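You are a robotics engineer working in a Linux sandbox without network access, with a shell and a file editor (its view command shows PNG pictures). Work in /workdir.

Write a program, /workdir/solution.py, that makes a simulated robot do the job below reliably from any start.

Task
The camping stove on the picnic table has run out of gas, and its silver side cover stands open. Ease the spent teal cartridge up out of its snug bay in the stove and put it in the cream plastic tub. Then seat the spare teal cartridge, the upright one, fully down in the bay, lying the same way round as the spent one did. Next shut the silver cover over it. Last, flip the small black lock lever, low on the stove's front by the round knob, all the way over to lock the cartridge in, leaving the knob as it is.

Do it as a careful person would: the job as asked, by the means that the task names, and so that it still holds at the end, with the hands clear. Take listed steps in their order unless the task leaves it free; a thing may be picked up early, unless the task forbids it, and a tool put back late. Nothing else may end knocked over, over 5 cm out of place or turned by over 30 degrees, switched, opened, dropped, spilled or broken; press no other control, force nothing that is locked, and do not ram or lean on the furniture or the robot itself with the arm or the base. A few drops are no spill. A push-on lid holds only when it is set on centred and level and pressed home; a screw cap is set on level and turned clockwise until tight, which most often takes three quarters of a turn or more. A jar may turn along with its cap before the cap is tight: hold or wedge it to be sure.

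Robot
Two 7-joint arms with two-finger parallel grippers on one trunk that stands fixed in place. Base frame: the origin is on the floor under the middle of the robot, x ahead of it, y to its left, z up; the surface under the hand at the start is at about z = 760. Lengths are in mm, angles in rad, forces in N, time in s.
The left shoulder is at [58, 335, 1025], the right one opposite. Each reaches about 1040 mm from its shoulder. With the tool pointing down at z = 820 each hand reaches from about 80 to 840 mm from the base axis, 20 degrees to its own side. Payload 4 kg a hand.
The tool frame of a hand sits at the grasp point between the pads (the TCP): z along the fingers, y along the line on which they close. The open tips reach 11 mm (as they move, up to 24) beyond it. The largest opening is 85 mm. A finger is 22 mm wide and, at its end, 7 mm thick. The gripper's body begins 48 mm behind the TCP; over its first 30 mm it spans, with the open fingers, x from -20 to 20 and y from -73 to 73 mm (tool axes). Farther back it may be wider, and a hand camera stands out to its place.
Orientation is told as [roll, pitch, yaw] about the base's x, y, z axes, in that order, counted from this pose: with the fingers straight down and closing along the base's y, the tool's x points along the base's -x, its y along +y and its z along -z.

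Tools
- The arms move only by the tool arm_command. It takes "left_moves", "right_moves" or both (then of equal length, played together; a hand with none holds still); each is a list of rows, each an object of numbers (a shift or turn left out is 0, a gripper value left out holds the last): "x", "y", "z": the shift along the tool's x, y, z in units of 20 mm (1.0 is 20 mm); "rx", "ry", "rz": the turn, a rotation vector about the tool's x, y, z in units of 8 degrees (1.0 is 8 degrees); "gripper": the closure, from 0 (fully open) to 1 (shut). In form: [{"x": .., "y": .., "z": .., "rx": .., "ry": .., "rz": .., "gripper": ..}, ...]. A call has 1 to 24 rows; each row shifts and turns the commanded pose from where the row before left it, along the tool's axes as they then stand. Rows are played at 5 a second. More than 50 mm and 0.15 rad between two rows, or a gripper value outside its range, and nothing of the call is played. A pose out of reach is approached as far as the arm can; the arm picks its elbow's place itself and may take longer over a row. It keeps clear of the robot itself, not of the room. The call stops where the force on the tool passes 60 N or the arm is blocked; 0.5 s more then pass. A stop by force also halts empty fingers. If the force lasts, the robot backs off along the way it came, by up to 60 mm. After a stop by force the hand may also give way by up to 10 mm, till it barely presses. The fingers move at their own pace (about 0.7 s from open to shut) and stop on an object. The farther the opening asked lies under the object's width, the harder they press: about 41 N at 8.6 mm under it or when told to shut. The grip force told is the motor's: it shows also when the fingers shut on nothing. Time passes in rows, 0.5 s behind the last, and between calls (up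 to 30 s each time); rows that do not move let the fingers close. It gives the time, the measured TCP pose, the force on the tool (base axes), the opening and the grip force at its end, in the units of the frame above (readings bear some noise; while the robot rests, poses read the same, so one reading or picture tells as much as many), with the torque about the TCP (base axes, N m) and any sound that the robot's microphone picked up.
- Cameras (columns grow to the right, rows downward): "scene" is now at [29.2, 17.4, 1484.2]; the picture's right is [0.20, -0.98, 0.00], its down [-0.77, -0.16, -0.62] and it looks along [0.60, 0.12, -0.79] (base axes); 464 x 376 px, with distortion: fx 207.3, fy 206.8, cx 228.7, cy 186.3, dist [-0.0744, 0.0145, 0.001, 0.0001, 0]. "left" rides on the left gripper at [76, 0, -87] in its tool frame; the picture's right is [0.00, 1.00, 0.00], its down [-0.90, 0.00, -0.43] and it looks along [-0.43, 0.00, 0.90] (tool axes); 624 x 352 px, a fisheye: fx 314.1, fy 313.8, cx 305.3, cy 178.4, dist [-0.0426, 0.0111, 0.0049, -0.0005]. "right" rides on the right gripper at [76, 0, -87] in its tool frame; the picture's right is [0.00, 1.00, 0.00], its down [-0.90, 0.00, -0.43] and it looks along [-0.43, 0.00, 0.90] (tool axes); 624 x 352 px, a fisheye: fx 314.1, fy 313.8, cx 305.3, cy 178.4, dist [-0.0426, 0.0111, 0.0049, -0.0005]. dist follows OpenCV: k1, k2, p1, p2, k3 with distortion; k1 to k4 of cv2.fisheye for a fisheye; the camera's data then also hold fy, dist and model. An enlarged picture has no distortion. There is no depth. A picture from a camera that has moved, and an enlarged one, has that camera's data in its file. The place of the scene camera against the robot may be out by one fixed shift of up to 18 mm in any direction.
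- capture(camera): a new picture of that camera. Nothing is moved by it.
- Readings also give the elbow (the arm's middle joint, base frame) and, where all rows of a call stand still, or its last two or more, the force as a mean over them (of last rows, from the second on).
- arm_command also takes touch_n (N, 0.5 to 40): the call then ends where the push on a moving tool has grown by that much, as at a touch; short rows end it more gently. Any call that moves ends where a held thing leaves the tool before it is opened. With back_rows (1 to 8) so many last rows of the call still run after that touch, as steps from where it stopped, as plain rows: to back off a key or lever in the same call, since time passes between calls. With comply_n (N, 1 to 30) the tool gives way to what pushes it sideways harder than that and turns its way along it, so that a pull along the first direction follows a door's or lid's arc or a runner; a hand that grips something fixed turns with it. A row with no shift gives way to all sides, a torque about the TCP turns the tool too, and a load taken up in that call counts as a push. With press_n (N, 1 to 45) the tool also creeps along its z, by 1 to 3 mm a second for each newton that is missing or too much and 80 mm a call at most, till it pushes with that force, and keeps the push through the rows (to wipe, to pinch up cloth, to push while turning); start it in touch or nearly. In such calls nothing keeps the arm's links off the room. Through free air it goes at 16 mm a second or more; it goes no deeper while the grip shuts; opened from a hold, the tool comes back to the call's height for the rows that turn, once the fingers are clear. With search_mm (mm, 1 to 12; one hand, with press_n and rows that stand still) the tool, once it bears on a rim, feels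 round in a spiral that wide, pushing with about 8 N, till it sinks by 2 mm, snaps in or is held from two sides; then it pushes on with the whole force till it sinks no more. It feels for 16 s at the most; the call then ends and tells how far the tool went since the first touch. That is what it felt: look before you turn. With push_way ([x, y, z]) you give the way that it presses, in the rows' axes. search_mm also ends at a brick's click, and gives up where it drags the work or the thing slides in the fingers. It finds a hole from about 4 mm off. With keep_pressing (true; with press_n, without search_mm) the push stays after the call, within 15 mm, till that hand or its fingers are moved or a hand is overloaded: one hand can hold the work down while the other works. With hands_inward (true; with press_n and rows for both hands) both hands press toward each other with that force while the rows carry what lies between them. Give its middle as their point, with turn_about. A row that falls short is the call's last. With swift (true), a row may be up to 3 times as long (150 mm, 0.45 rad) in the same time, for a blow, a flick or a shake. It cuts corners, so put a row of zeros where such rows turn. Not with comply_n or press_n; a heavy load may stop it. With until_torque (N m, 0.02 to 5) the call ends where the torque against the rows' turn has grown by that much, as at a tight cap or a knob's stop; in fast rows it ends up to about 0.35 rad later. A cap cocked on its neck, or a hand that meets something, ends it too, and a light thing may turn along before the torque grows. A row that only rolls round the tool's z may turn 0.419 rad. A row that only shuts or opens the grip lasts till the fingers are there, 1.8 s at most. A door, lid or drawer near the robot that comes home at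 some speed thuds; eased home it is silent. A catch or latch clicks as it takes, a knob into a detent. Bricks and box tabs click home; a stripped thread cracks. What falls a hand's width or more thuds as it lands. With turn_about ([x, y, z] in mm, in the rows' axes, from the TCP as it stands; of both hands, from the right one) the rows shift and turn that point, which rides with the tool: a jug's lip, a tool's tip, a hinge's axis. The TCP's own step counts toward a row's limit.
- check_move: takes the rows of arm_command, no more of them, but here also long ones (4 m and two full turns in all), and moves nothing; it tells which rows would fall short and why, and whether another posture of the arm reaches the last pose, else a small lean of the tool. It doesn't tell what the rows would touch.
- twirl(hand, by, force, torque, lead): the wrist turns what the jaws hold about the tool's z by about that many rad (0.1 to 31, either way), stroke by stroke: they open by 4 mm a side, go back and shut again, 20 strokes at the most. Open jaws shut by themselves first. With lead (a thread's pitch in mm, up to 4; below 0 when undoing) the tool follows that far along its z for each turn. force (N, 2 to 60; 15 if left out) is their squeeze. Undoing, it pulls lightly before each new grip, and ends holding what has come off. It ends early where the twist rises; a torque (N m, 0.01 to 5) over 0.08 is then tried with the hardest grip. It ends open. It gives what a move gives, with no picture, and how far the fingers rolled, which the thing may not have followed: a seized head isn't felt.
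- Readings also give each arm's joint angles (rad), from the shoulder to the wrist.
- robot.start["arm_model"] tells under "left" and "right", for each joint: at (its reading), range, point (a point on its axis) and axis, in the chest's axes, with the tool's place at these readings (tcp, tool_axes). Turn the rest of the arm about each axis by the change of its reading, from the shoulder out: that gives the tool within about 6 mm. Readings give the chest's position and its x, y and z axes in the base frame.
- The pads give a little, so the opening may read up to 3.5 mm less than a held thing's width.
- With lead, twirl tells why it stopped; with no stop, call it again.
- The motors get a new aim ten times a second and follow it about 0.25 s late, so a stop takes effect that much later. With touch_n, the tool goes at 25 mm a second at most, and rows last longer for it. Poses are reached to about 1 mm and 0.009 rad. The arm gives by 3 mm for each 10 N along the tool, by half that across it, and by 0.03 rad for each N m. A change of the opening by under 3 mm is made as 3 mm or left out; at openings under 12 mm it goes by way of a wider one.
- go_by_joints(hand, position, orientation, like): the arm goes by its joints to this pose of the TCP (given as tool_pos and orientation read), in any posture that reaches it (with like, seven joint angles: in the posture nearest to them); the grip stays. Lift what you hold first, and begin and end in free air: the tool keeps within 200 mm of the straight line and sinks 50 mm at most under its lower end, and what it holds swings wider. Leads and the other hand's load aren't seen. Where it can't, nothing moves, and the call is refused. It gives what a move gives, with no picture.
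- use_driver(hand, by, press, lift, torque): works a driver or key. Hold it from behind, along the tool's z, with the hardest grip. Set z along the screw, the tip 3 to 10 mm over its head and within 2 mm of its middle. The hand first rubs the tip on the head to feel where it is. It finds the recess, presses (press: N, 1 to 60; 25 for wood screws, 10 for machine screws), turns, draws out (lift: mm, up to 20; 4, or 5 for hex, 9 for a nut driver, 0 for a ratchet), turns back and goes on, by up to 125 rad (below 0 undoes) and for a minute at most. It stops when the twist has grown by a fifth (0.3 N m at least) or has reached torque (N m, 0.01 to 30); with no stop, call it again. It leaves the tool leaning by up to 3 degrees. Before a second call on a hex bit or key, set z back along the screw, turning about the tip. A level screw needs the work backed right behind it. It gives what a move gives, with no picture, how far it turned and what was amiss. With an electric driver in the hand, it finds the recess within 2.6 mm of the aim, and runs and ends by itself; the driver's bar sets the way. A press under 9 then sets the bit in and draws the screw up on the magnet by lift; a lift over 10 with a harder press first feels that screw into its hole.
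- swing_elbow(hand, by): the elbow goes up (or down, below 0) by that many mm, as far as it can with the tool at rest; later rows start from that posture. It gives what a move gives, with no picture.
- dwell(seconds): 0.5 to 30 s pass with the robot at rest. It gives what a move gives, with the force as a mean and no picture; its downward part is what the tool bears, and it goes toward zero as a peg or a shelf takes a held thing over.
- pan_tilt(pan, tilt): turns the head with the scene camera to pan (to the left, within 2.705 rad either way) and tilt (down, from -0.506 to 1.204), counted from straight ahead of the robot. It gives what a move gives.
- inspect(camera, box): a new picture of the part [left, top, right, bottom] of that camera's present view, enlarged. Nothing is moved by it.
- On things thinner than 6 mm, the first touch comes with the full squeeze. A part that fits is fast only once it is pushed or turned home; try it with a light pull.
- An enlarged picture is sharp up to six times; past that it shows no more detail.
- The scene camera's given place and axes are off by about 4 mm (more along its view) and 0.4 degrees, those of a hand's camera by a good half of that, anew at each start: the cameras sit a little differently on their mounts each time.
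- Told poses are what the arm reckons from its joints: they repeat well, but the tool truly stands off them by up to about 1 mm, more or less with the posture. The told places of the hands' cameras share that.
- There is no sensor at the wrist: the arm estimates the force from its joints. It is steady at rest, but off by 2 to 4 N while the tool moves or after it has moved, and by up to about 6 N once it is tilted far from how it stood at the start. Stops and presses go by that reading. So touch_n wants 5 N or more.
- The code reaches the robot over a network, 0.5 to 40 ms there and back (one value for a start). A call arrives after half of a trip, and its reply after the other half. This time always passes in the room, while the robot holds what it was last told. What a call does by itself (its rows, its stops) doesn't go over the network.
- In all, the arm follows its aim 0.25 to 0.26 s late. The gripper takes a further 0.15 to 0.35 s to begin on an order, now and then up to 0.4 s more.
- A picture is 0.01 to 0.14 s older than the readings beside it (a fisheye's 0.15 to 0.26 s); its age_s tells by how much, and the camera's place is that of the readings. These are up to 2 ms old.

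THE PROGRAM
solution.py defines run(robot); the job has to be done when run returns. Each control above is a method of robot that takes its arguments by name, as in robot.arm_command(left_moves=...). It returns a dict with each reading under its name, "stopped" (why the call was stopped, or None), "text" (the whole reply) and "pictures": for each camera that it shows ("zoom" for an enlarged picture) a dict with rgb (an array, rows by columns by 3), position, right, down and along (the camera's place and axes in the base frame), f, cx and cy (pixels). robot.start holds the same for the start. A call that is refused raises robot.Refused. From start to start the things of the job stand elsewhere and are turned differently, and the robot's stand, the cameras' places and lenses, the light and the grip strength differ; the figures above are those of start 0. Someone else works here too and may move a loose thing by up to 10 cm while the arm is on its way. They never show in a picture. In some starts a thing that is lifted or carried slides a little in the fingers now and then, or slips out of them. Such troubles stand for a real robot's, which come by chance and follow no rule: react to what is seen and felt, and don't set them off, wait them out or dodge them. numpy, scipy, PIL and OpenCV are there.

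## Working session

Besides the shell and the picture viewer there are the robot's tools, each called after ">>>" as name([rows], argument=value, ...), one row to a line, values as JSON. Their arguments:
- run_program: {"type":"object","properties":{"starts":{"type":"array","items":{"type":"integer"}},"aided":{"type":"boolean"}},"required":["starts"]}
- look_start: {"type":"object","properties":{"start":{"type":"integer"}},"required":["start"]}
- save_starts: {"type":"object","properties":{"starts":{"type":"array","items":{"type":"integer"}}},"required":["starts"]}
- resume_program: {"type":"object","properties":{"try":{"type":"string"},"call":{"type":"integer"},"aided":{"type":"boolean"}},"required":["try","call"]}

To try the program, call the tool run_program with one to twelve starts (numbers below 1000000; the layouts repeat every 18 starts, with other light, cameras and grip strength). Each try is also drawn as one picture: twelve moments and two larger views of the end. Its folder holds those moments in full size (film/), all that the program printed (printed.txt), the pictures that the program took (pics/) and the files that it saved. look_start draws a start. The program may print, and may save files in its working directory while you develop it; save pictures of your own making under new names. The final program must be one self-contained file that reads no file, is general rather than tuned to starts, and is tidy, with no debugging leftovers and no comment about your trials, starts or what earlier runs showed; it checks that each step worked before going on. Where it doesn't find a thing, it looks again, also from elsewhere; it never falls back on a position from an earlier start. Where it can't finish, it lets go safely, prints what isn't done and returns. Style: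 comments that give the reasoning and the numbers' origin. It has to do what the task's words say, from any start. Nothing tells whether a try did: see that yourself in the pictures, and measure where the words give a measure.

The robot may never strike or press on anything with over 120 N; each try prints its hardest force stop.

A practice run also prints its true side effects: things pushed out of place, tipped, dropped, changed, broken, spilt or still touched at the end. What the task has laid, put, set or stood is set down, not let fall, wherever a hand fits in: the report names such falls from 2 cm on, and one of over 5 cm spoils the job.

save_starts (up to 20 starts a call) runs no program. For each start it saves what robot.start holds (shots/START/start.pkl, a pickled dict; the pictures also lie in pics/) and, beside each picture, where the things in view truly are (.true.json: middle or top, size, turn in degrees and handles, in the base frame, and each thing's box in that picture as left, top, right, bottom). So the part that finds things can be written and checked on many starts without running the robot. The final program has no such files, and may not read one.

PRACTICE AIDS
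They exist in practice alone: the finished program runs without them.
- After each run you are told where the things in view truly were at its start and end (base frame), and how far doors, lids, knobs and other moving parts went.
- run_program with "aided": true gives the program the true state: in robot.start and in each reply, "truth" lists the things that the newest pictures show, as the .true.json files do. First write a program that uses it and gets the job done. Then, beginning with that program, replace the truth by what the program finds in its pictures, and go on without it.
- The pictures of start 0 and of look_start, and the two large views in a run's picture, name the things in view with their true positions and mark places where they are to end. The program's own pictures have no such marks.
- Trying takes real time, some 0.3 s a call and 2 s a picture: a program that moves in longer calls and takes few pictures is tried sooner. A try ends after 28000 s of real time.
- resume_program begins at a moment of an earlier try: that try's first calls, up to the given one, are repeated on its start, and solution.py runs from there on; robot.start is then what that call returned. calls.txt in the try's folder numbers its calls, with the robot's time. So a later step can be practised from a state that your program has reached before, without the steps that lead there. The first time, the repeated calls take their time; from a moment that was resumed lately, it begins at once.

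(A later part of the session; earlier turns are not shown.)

View /workdir/v/a.png

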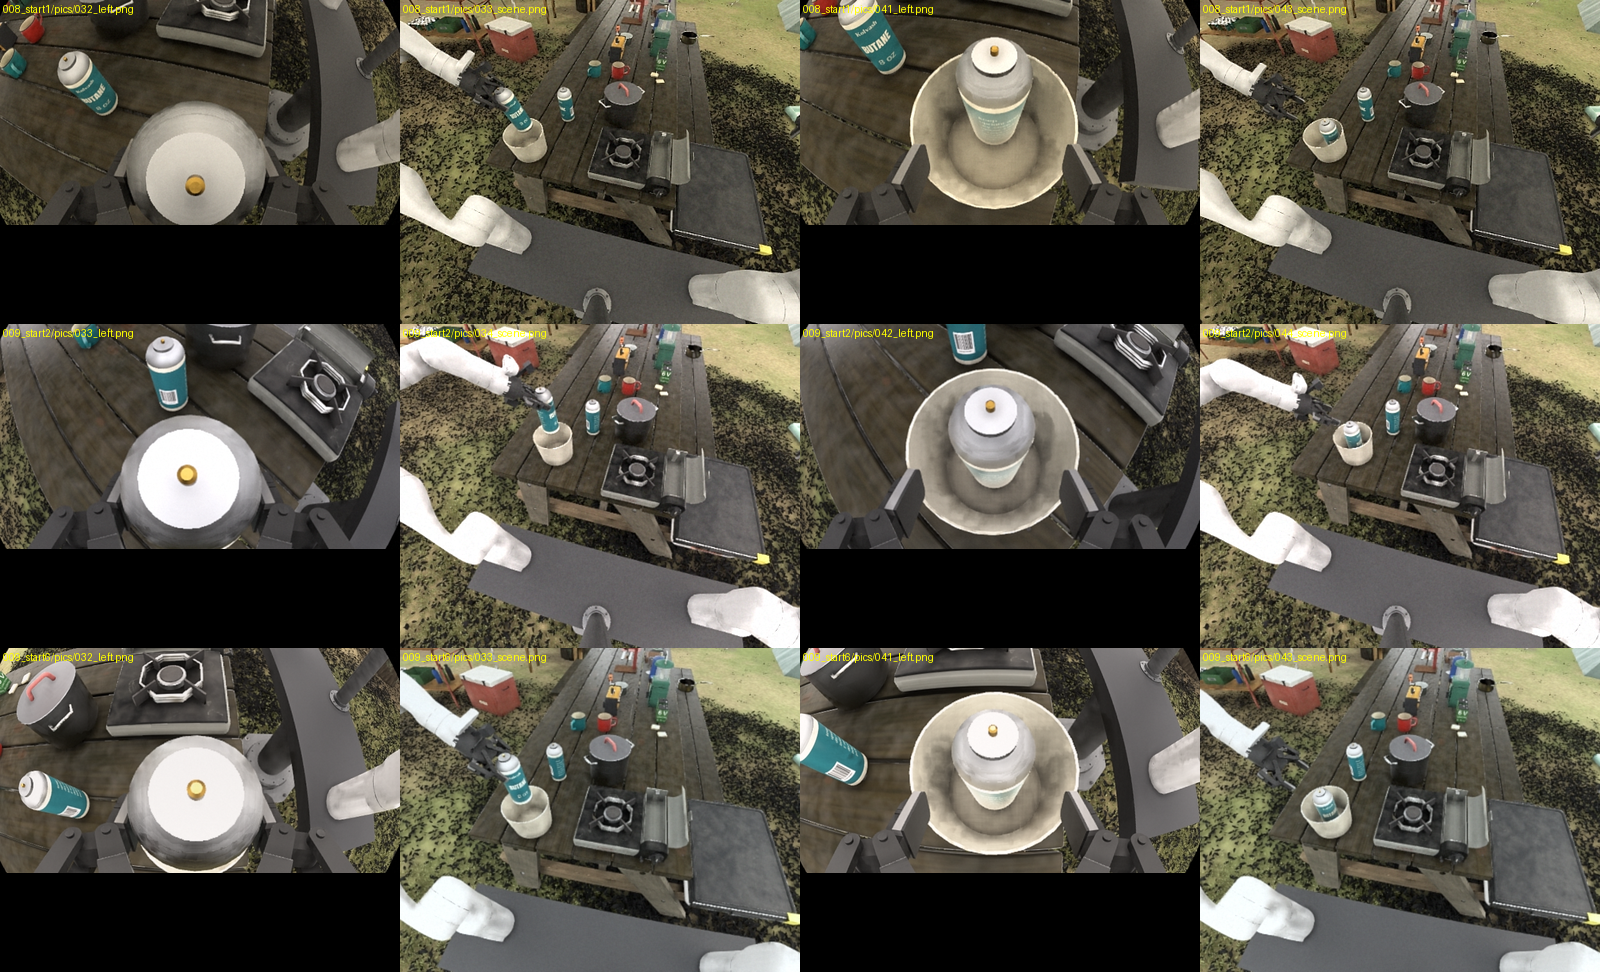

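```bash
cd /workdir && ls && cat src/a_base.py src/b_kin.py
```

```text
calib.py
cam.py
lib0.py
mont.py
obs.py
pics
proto1.py
proto2.py
proto3.py
proto4.py
proto5.py
rect.py
runs
shots
solution.py
src
start0
summ.py
t_find.py
t_ho.py
t_kin.py
v
"""Swap the gas cartridge of the camping stove, shut its cover and lock it."""
import math

import cv2
import numpy as np
from scipy import ndimage
from scipy.optimize import least_squares
from scipy.sparse.csgraph import dijkstra
from scipy.spatial.transform import Rotation

# ---------------------------------------------------------------------------
# Geometry helpers. A rotation is a matrix whose columns are the frame's axes.
# ---------------------------------------------------------------------------
UP = np.array([0.0, 0.0, 1.0])
DOWNWARD = np.diag([-1.0, 1.0, -1.0])  # the tool at roll = pitch = yaw = 0
TABLE_Z = 760.0                        # from the robot's description


class NotDone(Exception):
    """A step cannot be finished; the text says why."""


def turn(axis, degrees):
    return Rotation.from_euler(axis, degrees, degrees=True).as_matrix()


def turn_about(axis, degrees):
    return Rotation.from_rotvec(np.radians(degrees) * unit(axis)).as_matrix()


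def unit(v):
    v = np.asarray(v, float)
    return v / np.linalg.norm(v, axis=-1, keepdims=True)


def heading(degrees):
    return np.array([math.cos(math.radians(degrees)), math.sin(math.radians(degrees)), 0.0])


def tool_frame(x, z):
    """The tool's axes with its fingers along z and its camera on the side of x."""
    z = unit(z)
    y = unit(np.cross(z, x))
    return np.column_stack([np.cross(y, z), y, z])


def tip_reach(gap):
    """How far the tips stand beyond the TCP at this opening.

    The fingers swing on links: 57 mm ones, 40.6 degrees off the tool's axis
    when open, give the stated 11 mm open and 24 mm shut.
    """
    spread = math.sin(math.radians(40.6)) - (85.0 - gap) / 2 / 57.0
    return 11.0 + 57.0 * (math.sqrt(1 - spread ** 2) - math.cos(math.radians(40.6)))


# ---------------------------------------------------------------------------
# Postures and clearance. The robot keeps clear of itself but not of the room,
# so every long move is first tried on a model of the arm made of balls.
# ---------------------------------------------------------------------------
# Balls (x, y, z, radius; tool frame) round the hand: the open fingers and the
# body as described, the hand camera, and the wide housing behind it.
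HAND_BALLS = np.array([
    [0, 45, 2, 13], [0, -45, 2, 13], [0, 52, -25, 15], [0, -52, -25, 15],
    [0, 52, -60, 22], [0, -52, -60, 22], [0, 0, -66, 22], [0, 0, -112, 40],
    [82, 0, -97, 24], [56, 25, -155, 27], [56, -25, -155, 27],
    [0, 0, -165, 46], [0, 0, -215, 46], [0, 0, -265, 48], [0, 0, -310, 55]], float)
LINK_RADIUS = 55.0  # upper arm and forearm, with their joint housings


class Chain:
    """One arm's kinematics. All methods work on many postures at once."""

    def __init__(self, start, side):
        model = start["arm_model"][side]
        chest, chest_axes = np.array(start["chest position"]), np.array(start["chest axes"])
        self.read_at = np.array(model["at"])
        self.low, self.high = np.array(model["range"]).T
        self.points = chest + np.array(model["point"] + [model["tcp"]]) @ chest_axes
        self.axes = unit(np.array(model["axis"]) @ chest_axes)
        self.tool = Rotation.from_matrix((np.array(model["tool_axes"]) @ chest_axes).T).as_matrix()
        # With all joints at zero the arm stands straight up, its axes in turn along z and y.
        points, axes, tool = (a[0] for a in self.forward(np.zeros((1, 7))))
        self.signs = np.sign([axes[i, 1 if i % 2 else 2] for i in range(7)])
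        self.shoulder = np.append(points[0, :2], points[1, 2])
        self.upper, self.fore, self.hand = np.diff(points[[1, 3, 5, 7], 2])
        self.tool_at_zero = tool

    def forward(self, q):
        """A point on each joint's axis and the TCP, the joints' axes, the tool's axes."""
        spin = np.tile(np.eye(3), (len(q), 1, 1))
        points, axes = [np.tile(self.points[0], (len(q), 1))], []
        for i in range(7):
            axes.append(spin @ self.axes[i])
            spin = spin @ Rotation.from_rotvec(np.outer(q[:, i] - self.read_at[i], self.axes[i])).as_matrix()
            points.append(points[-1] + spin @ (self.points[i + 1] - self.points[i]))
        return np.stack(points, 1), np.stack(axes, 1), spin @ self.tool

    def solve(self, q, position, axes):
        """The postures nearest to q that reach a pose, and which of them got there."""
        for _ in range(6):
            points, joint_axes, tool = self.forward(q)
            twist = Rotation.from_matrix(axes @ tool.transpose(0, 2, 1)).as_rotvec()
            error = np.hstack([(position - points[:, 7]) / self.hand, twist])
            swing = np.cross(joint_axes, points[:, 7:] - points[:, :7]) / self.hand
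            jacobian = np.concatenate([swing, joint_axes], 2)
            square = jacobian.transpose(0, 2, 1) @ jacobian + 1e-3 * np.eye(6)
            q = q + np.clip((jacobian @ np.linalg.solve(square, error[..., None]))[..., 0], -0.3, 0.3)
        return q, np.linalg.norm(error, axis=1) < 0.005

    def postures(self, position, axes):
        """Rough postures for a pose: the elbow swung to either side, the wrist bent either way."""
        to_wrist = position - self.hand * axes[:, 2] - self.shoulder
        span = np.linalg.norm(to_wrist)
        along = (span ** 2 + self.upper ** 2 - self.fore ** 2) / (2 * span)
        if abs(along) >= self.upper:
            return np.zeros((0, 7))
        line = to_wrist / span
        side = unit(np.cross(UP, line))
        found = []
        for swing in np.radians(np.arange(-75, 76, 15)):
            out = math.cos(swing) * np.cross(line, side) + math.sin(swing) * side
            to_elbow = along * line + math.sqrt(self.upper ** 2 - along ** 2) * out
            for bend in (1, -1):
                frame, q = np.eye(3), []
                for link, way in ((to_elbow, 1), (to_wrist - to_elbow, 1), (axes[:, 2], bend)):
                    x, y, z = frame.T @ link
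                    q += [math.atan2(way * y, way * x), way * math.atan2(math.hypot(x, y), z)]
                    frame = frame @ Rotation.from_euler("ZY", q[-2:]).as_matrix()
                roll = frame.T @ axes @ self.tool_at_zero.T
                found.append(q + [math.atan2(roll[1, 0], roll[0, 0])])
        return np.array(found) * self.signs

    def slack(self, q):
        """How far (rad) each posture is from a joint's limit or a stretched elbow."""
        return np.minimum(np.minimum(q - self.low, self.high - q).min(1), q[:, 3] - 0.15)

    def balls(self, q, load):
        """Centres (postures x balls x 3) and radii of balls round the arm and its load."""
        points, _, tool = self.forward(q)
        on_tool = np.vstack([HAND_BALLS, load])
        centres = [points[:, 7:] + on_tool[:, :3] @ tool.transpose(0, 2, 1)]
        for first, last, shares in ((1, 3, (0.6, 0.8)), (3, 5, (0.0, 0.2, 0.4, 0.6, 0.8))):
            centres += [(points[:, first] * (1 - s) + points[:, last] * s)[:, None] for s in shares]
        return np.concatenate(centres, 1), np.append(on_tool[:, 3], [LINK_RADIUS] * 7)


class Post:
    """An upright cylinder that is to be kept clear of."""

    def __init__(self, centre, radius, top):
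        self.centre, self.radius, self.top = np.array(centre[:2], float), radius, top

    def distance(self, points):
        out = np.linalg.norm(points[..., :2] - self.centre, axis=-1) - self.radius
        return outside_by(np.stack([out, points[..., 2] - self.top], -1))


class Block:
    """A box that is to be kept clear of, from low to high in a frame of its own."""

    def __init__(self, low, high, origin=np.zeros(3), axes=np.eye(3)):
        self.low, self.high, self.origin, self.axes = np.array(low), np.array(high), origin, axes

    def distance(self, points):
        local = (points - self.origin) @ self.axes
        return outside_by(np.maximum(self.low - local, local - self.high))


class Balls:
    """The other arm, as something to keep clear of."""

    def __init__(self, centres, radii):
        self.centres, self.radii = centres, radii

    def distance(self, points):
        return (np.linalg.norm(points[..., None, :] - self.centres, axis=-1) - self.radii).min(-1)


def outside_by(excess):
    """Signed distance to a solid, from how far a point is beyond each of its faces."""
    return np.linalg.norm(np.maximum(excess, 0), axis=-1) + np.minimum(excess.max(-1), 0)
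```

```bash
cd /workdir && cat src/c_arm.py src/d_view.py
```

```text
# ---------------------------------------------------------------------------
# One arm: straight moves by rows, long moves by joints.
# ---------------------------------------------------------------------------
NO_LOAD = np.zeros((0, 4))


class Arm:
    def __init__(self, robot, side):
        self.robot, self.side = robot, side
        self.chain = Chain(robot.start, side)
        self.load = NO_LOAD  # balls round what the hand holds
        self.take(robot.start)
        self.aim = self.position, self.axes

    def take(self, reply):
        """Keep this arm's readings from a reply."""
        def read(name):
            return np.array(reply[f"{self.side}_{name}"], float)
        self.position = read("tool_pos")
        self.axes = Rotation.from_euler("xyz", read("orientation")).as_matrix() @ DOWNWARD
        self.joints, self.force, self.gap = read("joint angles"), read("wrist_force"), float(read("finger_gap"))
        self.stopped, self.text = reply["stopped"], reply["text"]

    def command(self, rows, **options):
        self.take(self.robot.arm_command(**{f"{self.side}_moves": rows}, **options))

    def follow(self, poses, speed=200.0, **options):
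        """Go straight from pose to pose at this speed (mm/s). False if stopped on the way."""
        (position, axes), rows = self.aim, []
        for goal, goal_axes in poses:
            twist = Rotation.from_matrix(axes.T @ goal_axes).as_rotvec()
            # Five rows a second, each under the limit of 0.15 rad.
            count = max(1, math.ceil(max(np.linalg.norm(goal - position) * 5 / speed,
                                         np.linalg.norm(twist) / 0.12)))
            for _ in range(count):
                values = np.append(axes.T @ (goal - position) / 20, np.degrees(twist) / 8) / count
                rows.append(dict(zip(("x", "y", "z", "rx", "ry", "rz"), values.tolist())))
                axes = axes @ Rotation.from_rotvec(twist / count).as_matrix()
            position = goal
        for first in range(0, len(rows), 24):
            self.command(rows[first:first + 24], **options)
            if self.stopped:
                break
        # Rows count from the commanded pose, which is reset to the true one where a
        # move ends early. In contact the arm gives 3 mm per 10 N, hence the 12 mm.
        arrived = not self.stopped and np.linalg.norm(self.position - position) < 12
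        self.aim = (position, axes) if arrived else (self.position, self.axes)
        return arrived

    def move(self, position, axes=None, **options):
        return self.follow([(np.array(position, float), self.aim[1] if axes is None else axes)], **options)

    def shift(self, by, **options):
        return self.move(self.aim[0] + by, **options)

    def set_gap(self, gap):
        self.command([{"gripper": float(np.clip(1 - gap / 85, 0, 1))}])

    def body(self, q=None):
        """This arm as an obstacle for the other one."""
        centres, radii = self.chain.balls((self.joints if q is None else q)[None], NO_LOAD)
        return Balls(centres[0], radii)

    def room(self, q, obstacles):
        """How far (mm) each ball is from the nearest obstacle in each posture, and the balls' radii."""
        centres, radii = self.chain.balls(q, self.load)
        return np.min([o.distance(centres) for o in obstacles], 0) - radii, radii

    def clearance(self, q, obstacles):
        return self.room(q, obstacles)[0].min(1)

    def rate(self, poses, obstacles):
        """Postures for the first of a row of poses, with marks for how well they serve all."""
        q = self.chain.postures(*poses[0])
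        if not len(q):
            return q, np.zeros(0)
        first, good = self.chain.solve(q, *poses[0])
        q, slack, room = first, np.inf, np.inf
        for pose in poses:
            q, reached = self.chain.solve(q, *pose)
            good &= reached
            slack = np.minimum(slack, self.chain.slack(q))
            gaps, radii = self.room(q, obstacles)
            room = np.minimum(room, (gaps / radii).min(1))
        good &= (slack > 0.1) & (room > 0)
        # Half a radian to the limits is plenty, and so is a ball's own radius of room:
        # fingers have to come near things, elbows do not. Beyond that, short ways win.
        marks = (np.minimum(slack / 0.5, 1) + np.minimum(room, 1)
                 - 0.1 * np.linalg.norm(first - self.joints, axis=1))
        return first[good], marks[good]

    def route(self, goal, obstacles):
        """Postures that lead to the goal with 25 mm of room, or as much as both ends have."""
        ends = np.array([self.joints, goal])
        wanted = min(25.0, self.clearance(ends, obstacles).min() - 3)
        # Detours may pass through postures scattered round the direct way.
        scatter = np.random.default_rng(0).normal(0, 0.3, (1200, 7))
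        vias = np.linspace(*ends, len(scatter)) + scatter
        vias = vias[(self.chain.slack(vias) > 0.15) & (self.clearance(vias, obstacles) > wanted + 15)]
        nodes = np.vstack([ends, vias[::len(vias) // 150 + 1]])
        lengths = np.linalg.norm(nodes[:, None] - nodes, axis=2) + 0.2
        # Only the legs of the shortest way are tested; blocked ones are struck out.
        for _ in range(400):
            before = dijkstra(lengths, indices=0, return_predecessors=True)[1]
            if before[1] < 0:
                break
            way = [1]
            while way[0] != 0:
                way.insert(0, before[way[0]])
            blocked = [(a, b) for a, b in zip(way, way[1:])
                       if self.clearance(np.linspace(nodes[a], nodes[b], 30), obstacles).min() < wanted]
            if not blocked:
                return nodes[way[1:]]
            for a, b in blocked:
                lengths[a, b] = lengths[b, a] = 0
        return None

    def legs(self, start, end):
        """Split a swing so that no leg strays further from its chord than go_by_joints allows."""
        path = self.chain.forward(np.linspace(start, end, 15))[0][:, 7]
        strays = np.linalg.norm(path - np.linspace(path[0], path[-1], 15), axis=1).max()
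        if strays < 120 and path[:, 2].min() > min(path[0, 2], path[-1, 2]) - 30:
            return [end]
        middle = (start + end) / 2
        return self.legs(start, middle) + self.legs(middle, end)

    def swing(self, corners):
        """Go by joints from posture to posture, till done or stopped."""
        for corner in corners:
            for posture in self.legs(self.joints, corner):
                points, _, tool = self.chain.forward(posture[None])
                self.take(self.robot.go_by_joints(
                    hand=self.side, position=points[0, 7].tolist(), like=posture.tolist(),
                    orientation=Rotation.from_matrix(tool[0] @ DOWNWARD).as_euler("xyz").tolist()))
                self.aim = self.position, self.axes
                if self.stopped:
                    return

    def travel(self, options, obstacles, on_the_way=()):
        """Go to the first pose of the best option, and give that option's key.

        options maps a key to a row of poses that the arm is to go through next.
        on_the_way are further obstacles, which those poses may touch.
        """
        rated = [(mark, key, q) for key, poses in options.items()
                 for q, mark in zip(*self.rate(poses, obstacles))]
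        for _, key, q in sorted(rated, key=lambda entry: -entry[0])[:8]:
            corners = self.route(q, [*obstacles, *on_the_way])
            if corners is None:
                continue
            try:
                self.swing(corners)
            except self.robot.Refused:  # the robot would come too near itself
                continue
            return key
        raise NotDone(f"the {self.side} arm finds no free way")
# ---------------------------------------------------------------------------
# Pictures, and fitting outlines to them. An outline is an array (pieces x 2 x 3)
# of short straight pieces of a thing's edges. Seen from the camera, each piece
# has the brighter (or the more teal) side on its left.
# ---------------------------------------------------------------------------
class View:
    def __init__(self, picture):
        self.axes = np.array([picture[name] for name in ("right", "down", "along")], float)
        self.eye = np.array(picture["position"], float)
        self.focal = np.array([picture["f"], picture.get("fy", picture["f"])])
        self.middle = np.array([picture["cx"], picture["cy"]])
        self.fisheye = picture.get("model") == "fisheye"
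        self.dist = np.array(picture.get("dist", np.zeros(5)), float)
        red, green, blue = cv2.split(cv2.GaussianBlur(np.asarray(picture["rgb"], np.float32), (0, 0), 0.7))
        self.size = np.array(red.shape[::-1])
        # The channels are scaled so that a plain edge is a step of about 1.
        grey = (red + green + blue) / 3
        self.light = grey / np.percentile(grey, 60) / 0.4
        self.teal = (np.minimum(green, blue) - red) / 25
        self.red = (red - np.maximum(green, blue)) / 40
        self.brass = (np.minimum(red, green) - blue) / 50

    def bend(self, flat):
        """The lens: ideal picture coordinates to distorted ones."""
        r = np.linalg.norm(flat, axis=-1, keepdims=True) + 1e-9
        if self.fisheye:
            angle = np.arctan(r)
            return flat * angle / r * np.polyval([*self.dist[::-1], 1], angle ** 2)
        # The tangential terms move no pixel by more than half of one.
        return flat * np.polyval([self.dist[1], self.dist[0], 1], r ** 2)

    def project(self, points):
        local = (points - self.eye) @ self.axes.T
        return self.bend(local[..., :2] / np.maximum(local[..., 2:], 1e-3)) * self.focal + self.middle

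    def on_level(self, pixels, z):
        """The points at height z that these pixels show."""
        flat = wanted = (pixels - self.middle) / self.focal
        for _ in range(30):
            flat = flat + wanted - self.bend(flat)
        rays = np.concatenate([flat, np.ones_like(flat[..., :1])], -1) @ self.axes
        return self.eye + rays * (z - self.eye[2]) / np.minimum(rays[..., 2:], -1e-3)

    def sample(self, channel, pixels):
        """A channel's values at these pixels; not a number outside the picture."""
        return ndimage.map_coordinates(getattr(self, channel), np.moveaxis(pixels, -1, 0)[::-1],
                                       order=1, cval=np.nan)

    def at(self, channel, points):
        return np.nan_to_num(self.sample(channel, self.project(points)))

    def blobs(self, channel):
        """The pixels of each patch where a colour channel is over 1, with gaps such as print closed."""
        mask = (getattr(self, channel) > 1).astype(np.uint8)
        size = 2 * round(self.focal[0] / 250) + 1
        count, labels = cv2.connectedComponents(cv2.morphologyEx(mask, cv2.MORPH_CLOSE, np.ones((size, size))))
        return [np.argwhere(labels == k)[:, ::-1].astype(float) for k in range(1, count)]

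    def edges(self, outline):
        """For each piece: its pixel, the way to its left side, and the pixels to a mm there."""
        ends = self.project(outline)
        along = unit(ends[..., 1, :] - ends[..., 0, :] + 1e-9)
        scale = self.focal[0] / np.linalg.norm(outline[..., 0, :] - self.eye, axis=-1, keepdims=True)
        return ends.mean(-2), along[..., ::-1] * [1, -1], scale

    def support(self, channel, outline, width):
        """How well the picture bears an outline out, from -1 to 1, judged width mm to both sides."""
        pixels, left, scale = self.edges(outline)
        step = left * np.maximum(width * scale, 1.2)
        contrast = self.sample(channel, pixels + step) - self.sample(channel, pixels - step)
        return np.clip(np.nan_to_num(contrast), -1, 1).mean(-1)

    def snap(self, channel, outline, reach):
        """Each piece's steepest edge within reach mm: its pixel, its direction and a weight."""
        pixels, left, scale = self.edges(outline)
        offsets = np.maximum(reach * scale, 2.0) * np.linspace(-1, 1, 41)
        line = pixels[:, None] + offsets[..., None] * left[:, None]
        rise = np.nan_to_num(self.sample(channel, line + left[:, None]) - self.sample(channel, line - left[:, None]))
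        # Of two like edges the nearer one is meant.
        best = (rise * (1 - 0.4 * np.linspace(-1, 1, 41) ** 2)).argmax(1)
        rows = np.arange(len(best))
        return line[rows, best], left, np.clip(2 * rise[rows, best], 0, 1) * (best % 40 > 0)


def refine(outline_of, guess, spread, views, channel, reaches):
    """The parameters near a guess whose outline lies best on the pictures' edges.

    outline_of(parameters, view) is the outline; spread is how far each parameter
    may well be off. Hidden pieces snap to wrong edges, hence the robust loss.
    """
    guess = best = np.array(guess, float)
    for reach in reaches:
        found = [view.snap(channel, outline_of(best, view), reach) for view in views]

        def misses(parameters):
            parts = [(parameters - guess) / spread * 0.5]
            for view, (pixels, left, weight) in zip(views, found):
                model, _, scale = view.edges(outline_of(parameters, view))
                parts.append(weight * ((model - pixels) * left).sum(1) / scale[:, 0])
            return np.concatenate(parts)

        best = least_squares(misses, best, loss="cauchy", f_scale=reach / 4, x_scale=spread, max_nfev=12).x
    return best


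def pieces(corners, spacing):
    """The outline that runs through these corners, cut up into pieces of about that length."""
    corners = np.array(corners, float)
    points = np.vstack([np.linspace(a, b, max(1, round(np.linalg.norm(b - a) / spacing)), endpoint=False)
                        for a, b in zip(corners, corners[1:])] + [corners[-1]])
    return np.stack([points[:-1], points[1:]], 1)


def polygon(centre, radius, sides):
    """The corners of a level regular polygon, counter-clockwise; radius is that of its sides."""
    angles = (np.arange(sides + 1) + 0.5) * 360 / sides
    return [centre + radius / math.cos(math.pi / sides) * heading(a) for a in angles]


def barrel(base, axis, length, radii, eye, hollow=False):
    """The outline of a cylinder's or cone's side as seen from eye.

    With hollow, the far half of its top rim counts instead of the near one.
    """
    ahead = (eye - base) @ axis
    out = eye - base - ahead * axis
    cone_at_eye = radii[0] + (radii[1] - radii[0]) * ahead / length
    edge = math.acos(np.clip(cone_at_eye / np.linalg.norm(out), -0.95, 0.95))
    out = unit(out)
    shares, ones = np.linspace(0, 1, 16, endpoint=False), np.ones(16)
    top_sweep = 2 * math.pi - 2 * edge if hollow else -2 * edge
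    angles = np.concatenate([edge * (2 * shares - 1), edge * ones, edge + top_sweep * shares, -edge * ones, [-edge]])
    heights = np.concatenate([0 * ones, shares, ones, 1 - shares, [0]])[:, None]
    points = (base + heights * length * axis + (radii[0] + (radii[1] - radii[0]) * heights)
              * (np.outer(np.cos(angles), out) + np.outer(np.sin(angles), np.cross(axis, out))))
    return np.stack([points[:-1], points[1:]], 1)
```

```bash
cd /workdir && cat src/e_find.py src/z_log.py
```

```text
# ---------------------------------------------------------------------------
# The things. Their sizes (mm) are measured from pictures and by touch.
# ---------------------------------------------------------------------------
CAN_RADIUS, CAN_LENGTH = 33.0, 182.0
LABEL = (17.5, 143.6)  # the teal label's ends, from the can's base
BALANCE = 88.0         # its centre of mass, from the base
NOZZLE = 188.0         # the middle of the brass nozzle, from the base

TUB_RADII, TUB_HEIGHT, TUB_FLOOR = (74.0, 84.0), 125.0, 764.0
POT_RADIUS, POT_LID_Z = 91.0, 912.0

# The stove's frame: the origin is on the floor under the middle of the bay,
# x runs along the bay from the knob to the clamp, y points to the burner.
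BAY_FLOOR, WALL_TOP, BAY_HALF_WIDTH = 776.0, 816.5, 38.0
SEATED_Z = BAY_FLOOR + CAN_RADIUS
FRONT_LIP, BACK_LIP = -105.0, 99.0  # the tab and the clamp overhang the bay's ends
BURNER = np.array([-22.0, 160.3, 0.0])
HINGE = np.array([-12.0, -44.0, 818.0])  # on the cover's axis, level with its handle
LEVER_PIVOT = np.array([-154.0, 39.0, 796.0])

# The part of the table that the arms can work on, with some to spare.
WORK_LOW, WORK_HIGH = np.array([220.0, -450.0]), np.array([950.0, 800.0])


def within_reach(points):
    return np.all((points[..., :2] > WORK_LOW) & (points[..., :2] < WORK_HIGH), -1)


def grid(low, high, step):
    """Points on the floor, step apart."""
    x, y = np.meshgrid(*(np.arange(a, b + 1, step) for a, b in zip(low[:2], high[:2])))
    return np.column_stack([x.ravel(), y.ravel(), np.zeros(x.size)])


def bright_ring(outer, inner, z, sides):
    return np.vstack([pieces(polygon(z * UP, outer, sides), 20), pieces(polygon(z * UP, inner, sides)[::-1], 20)])


def bright_top(x0, x1, y0, y1, z, spacing):
    return pieces([(x0, y0, z), (x1, y0, z), (x1, y1, z), (x0, y1, z), (x0, y0, z)], spacing)


# What is bright on the dark stove: the burner's ring and its eight-sided wind
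# shield; the tab, the clamp, the bay's left wall and the foot of the open cover.
BURNER_EDGES = np.vstack([bright_ring(33.3, 26.6, 839, 16), bright_ring(70, 64.2, 846, 8)])
BAY_EDGES = np.vstack([
    bright_top(-118, FRONT_LIP, -20, 20, 836, 6), bright_top(BACK_LIP, 117, -8.6, 8.6, 846, 6),
    pieces([(-100, 38, 816), (100, 38, 816)], 16), pieces([(100, 41.6, 816), (-100, 41.6, 816)], 16),
    pieces([(100, -46.7, 817), (-100, -46.7, 817)], 12)])


class Stove:
    def __init__(self, x, y, yaw):
        self.pose = np.array([x, y, yaw], float)
        self.origin, self.axes = np.array([x, y, 0.0]), turn("z", yaw)
        self.back, self.left = self.axes[:, 0], self.axes[:, 1]

    def at(self, *point):
        """A point of the stove's frame in the base frame."""
        return self.origin + self.axes @ np.ravel(point)

    def local(self, point):
        return (point - self.origin) @ self.axes

    def outline(self):
        return self.origin + np.vstack([BURNER_EDGES + BURNER, BAY_EDGES]) @ self.axes.T

    def obstacles(self):
        """Deck, valve housing with the knob, back wall, open cover and burner."""
        blocks = (([-154, -45, 700], [126, 285, 810]), ([-182, -45, 700], [-105, 45, 851]),
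                  ([99, -42, 700], [126, 42, 847]), ([-115, -118, 700], [125, -74, 888]))
        return [Block(low, high, self.origin, self.axes) for low, high in blocks] + [Post(self.at(BURNER), 100, 856)]


class Can:
    """A cartridge: the middle of its base, and its axis toward the nozzle."""

    def __init__(self, base, axis):
        self.base, self.axis = np.array(base, float), unit(axis)
        self.middle = self.at(CAN_LENGTH / 2)
        self.upright = self.axis[2] > 0.97

    def at(self, height):
        return self.base + height * self.axis

    def moved(self, shift, spin=np.eye(3)):
        """This can, turned about its middle and shifted."""
        return Can(self.middle + shift + spin @ (self.base - self.middle), spin @ self.axis)

    def flipped(self):
        """The can that has its label in the same place, but its nozzle at the other end."""
        return Can(self.at(sum(LABEL)), -self.axis)

    def outline(self, view):
        return barrel(self.at(LABEL[0]), self.axis, LABEL[1] - LABEL[0], (CAN_RADIUS, CAN_RADIUS), view.eye)

    def balls(self):
        return np.array([[*self.at(height), CAN_RADIUS + 4] for height in (22, 55, 90, 125, 158)])

    def obstacle(self):
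        return Balls(self.balls()[:, :3], self.balls()[:, 3])


def find_stove(view, low, high):
    """The stove whose burner is between low and high, and its support in the picture."""
    # The burner looks much the same however the stove is turned, so it is sought first.
    places = grid(low, high, 5)
    marks = np.concatenate([view.support("light", BURNER_EDGES[::2] + part[:, None, None], 3)
                            for part in np.array_split(places, len(places) // 2000 + 1)])
    burner = places[marks.argmax()]
    guesses = [Stove(*(burner + shift - turn("z", yaw) @ BURNER)[:2], yaw)
               for yaw in np.arange(-60, 61, 1.5) for shift in grid([-3, -3], [3, 3], 3)]
    marks = view.support("light", np.array([guess.outline() for guess in guesses]), 2)
    return fit_stove(view, guesses[marks.argmax()])


def fit_stove(view, guess):
    stove = Stove(*refine(lambda pose, _: Stove(*pose).outline(), guess.pose, [5, 5, 2], [view], "light", (5, 3, 2)))
    return stove, view.support("light", stove.outline(), 2)


def fit_can(view, guess, shifts, turns=(), spread=0):
    """The can near a guess that fits the teal label best, and its support.

    It may be off along the directions in shifts and about those in turns. With
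    spread, starts up to that many mm and degrees away are tried as well.
    """
    def placed(values):
        twist = np.radians(values[len(shifts):]) @ np.reshape(turns, (-1, 3))
        return guess.moved(values[:len(shifts)] @ np.array(shifts), Rotation.from_rotvec(twist).as_matrix())

    def support(values, width):
        return view.support("teal", placed(values).outline(view), width)

    count = len(shifts) + len(turns)
    starts = [np.zeros(count)]
    if spread:
        scattered = np.random.default_rng(0).uniform(-spread, spread, (300, count))
        starts += sorted(scattered, key=lambda values: -support(values, 8))[:2]
    fits = [refine(lambda values, _: placed(values).outline(view), start, [10.0] * count, [view], "teal", (14, 7, 3, 2))
            for start in starts]
    best = max(fits, key=lambda values: support(values, 2))
    return placed(best), support(best, 2)


def nozzle_first(view, can):
    """The can or its flipped twin, whichever has its nozzle where the picture shows brass."""
    def brass(one):
        return view.at("brass", one.at(NOZZLE) + np.mgrid[-6:7:2, -6:7:2, -6:7:2].reshape(3, -1).T).max()

    twins = can, can.flipped()
    if max(map(brass, twins)) > 1:
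        return max(twins, key=brass)
    # No brass is seen: the nozzle is at the end that faces away.
    return min(twins, key=lambda one: one.axis @ (view.eye - one.middle))


def can_of_blob(view, blob):
    """The can that explains a patch of teal, whether it stands, lies or leans, and its support."""
    half = sum(LABEL) / 2
    foot = view.on_level(blob.mean(0), TABLE_Z + half) - half * UP
    standing = fit_can(view, Can(foot, UP), np.eye(3)[:2])
    if standing[1] > 0.75:
        return standing
    fits = []
    for z, slope in ((SEATED_Z - 8, 0), (SEATED_Z + 40, 0.7), (SEATED_Z + 40, -0.7)):
        points = view.on_level(blob, z)
        axis = unit(np.linalg.svd(points - points.mean(0), full_matrices=False)[2][0] + slope * UP)
        guess = Can(points.mean(0) - half * axis, axis)
        across = unit(np.cross(UP, axis))
        fits.append(fit_can(view, guess, np.eye(3), [across, np.cross(axis, across)]))
    can, support = max(fits, key=lambda fit: fit[1])
    return standing if support < standing[1] + 0.1 else (nozzle_first(view, can), support)


def teal_patches(view):
    """The patches of teal over the work area that are large enough for a part of a label."""
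    patches = []
    for blob in view.blobs("teal"):
        place = view.on_level(blob.mean(0), SEATED_Z + 20)
        area = len(blob) * (np.linalg.norm(place - view.eye) / view.focal[0]) ** 2
        if within_reach(place) and area > 500:  # a whole label shows up to 8000 mm2
            patches.append((place, blob))
    return patches


def tub_outline(foot, view):
    return barrel(np.array([foot[0], foot[1], TABLE_Z]), UP, TUB_HEIGHT, TUB_RADII, view.eye, hollow=True)


def find_tub(view, low, high):
    """Where between low and high the bright tub stands, and its support."""
    places = grid(low, high, 16)
    # Its near wall, half way up, is brighter than anything on the dark table.
    wall = places + unit((view.eye - places) * [1, 1, 0]) * TUB_RADII[0] + (TABLE_Z + TUB_HEIGHT / 2) * UP
    places = places[np.argsort(-view.at("light", wall))[:600]]
    marks = view.support("light", np.array([tub_outline(place, view) for place in places]), 12)
    fits = [refine(tub_outline, place[:2], [15, 15], [view], "light", (16, 8, 4))
            for place in places[np.argsort(-marks)[:3]]]
    supports = [view.support("light", tub_outline(fit, view), 5) for fit in fits]
    return np.append(fits[np.argmax(supports)], 0), max(supports)


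def find_pot(view):
    """Where the pot stands: a grey lid with a red handle on it. None if there is none."""
    lid = pieces(polygon(POT_LID_Z * UP, POT_RADIUS, 24), 30)
    best, best_mark = None, 0.25
    for blob in view.blobs("red"):
        handle = view.on_level(blob.mean(0), POT_LID_Z + 25)
        if within_reach(handle):
            places = grid(handle - 24, handle + 24, 6)
            marks = view.support("light", lid + places[:, None, None], 8)
            if marks.max() > best_mark:
                best, best_mark = places[marks.argmax()], marks.max()
    return best




# ---- development only ----
import builtins, warnings
warnings.simplefilter('ignore')
_f = open('log.txt', 'w')
def note(*a): builtins.print(*a, file=_f, flush=True)
def print(*a): builtins.print(*a); note(*a)
class _Log:
    def __init__(s, r): s._r = r; s.start = r.start; s.Refused = r.Refused; s.last = r.start; s.rd = r.start; s._seen = set(); s.n = 0
    def __getattr__(s, n):
        f = getattr(s._r, n)
        def g(**k):
            try: L = f(**k)
            except s._r.Refused as e:
                note('  #', n, 'REFUSED', e); raise
            s.last = L; s.n += 1
            if 'left_tool_pos' in L:
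                s.rd = L
                known = ('time', 'left_', 'right_', 'left j', 'right j', 'chest', 'head')
                extra = [l.split('hand):')[-1][:70] for l in L['text'].split('\n') if not l.startswith(known)]
                for h in ('left', 'right'):
                    if k.get('hand') == h or h + '_moves' in k:
                        note(f'  #{s.n}', L['time'], n[:3], h[0], *L[h + '_tool_pos'], 'o', *np.round(np.degrees(L[h + '_orientation'])).astype(int), 'F', *L[h + '_wrist_force'], 'gap', L[h + '_finger_gap'], int(L[h + '_finger_force']), *extra)
            else: note(f'  #{s.n}', n, k.get('camera'))
            if n in ('capture', 'inspect'):
                import pickle
                pickle.dump(dict(pic=list(L['pictures'].values())[0], camera=k['camera'], kind=n, truth=L.get('truth'), rd={a: b for a, b in s.rd.items() if a.startswith(('left_', 'right_'))}), open(f'obs_{s.n:03d}.pkl', 'wb'))
            if 'truth' in L:
                now = {}
                for t in L['truth']:
                    if t['name'] in ('butane cartridge', 'mixing tub', 'butane stove'):
                        d = t['name'][7:10] + str([int(v) for v in t['centre']]) + f" y{t['yaw']:.0f} t{t['tilt']}"
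                        e = ''
                        for h in ('left', 'right'):
                            A = Rotation.from_euler('xyz', s.rd[h + '_orientation']).as_matrix() @ DOWNWARD
                            v = (np.array(t['centre']) - s.rd[h + '_tool_pos']) @ A
                            if np.linalg.norm(v) < 80 and 50 < s.rd[h + '_finger_gap'] < 70: e += f' in {h[0]}{np.round(v).astype(int).tolist()}'
                        now[d] = e
                new = [a + now[a] for a in now if a not in s._seen]
                if new: note('  #     TRUE', *new)
                s._seen |= set(now)
            return L
        return g
_run = run
def run(robot):
    np.set_printoptions(precision=2, suppress=True, linewidth=170)
    _run(_Log(robot))
```

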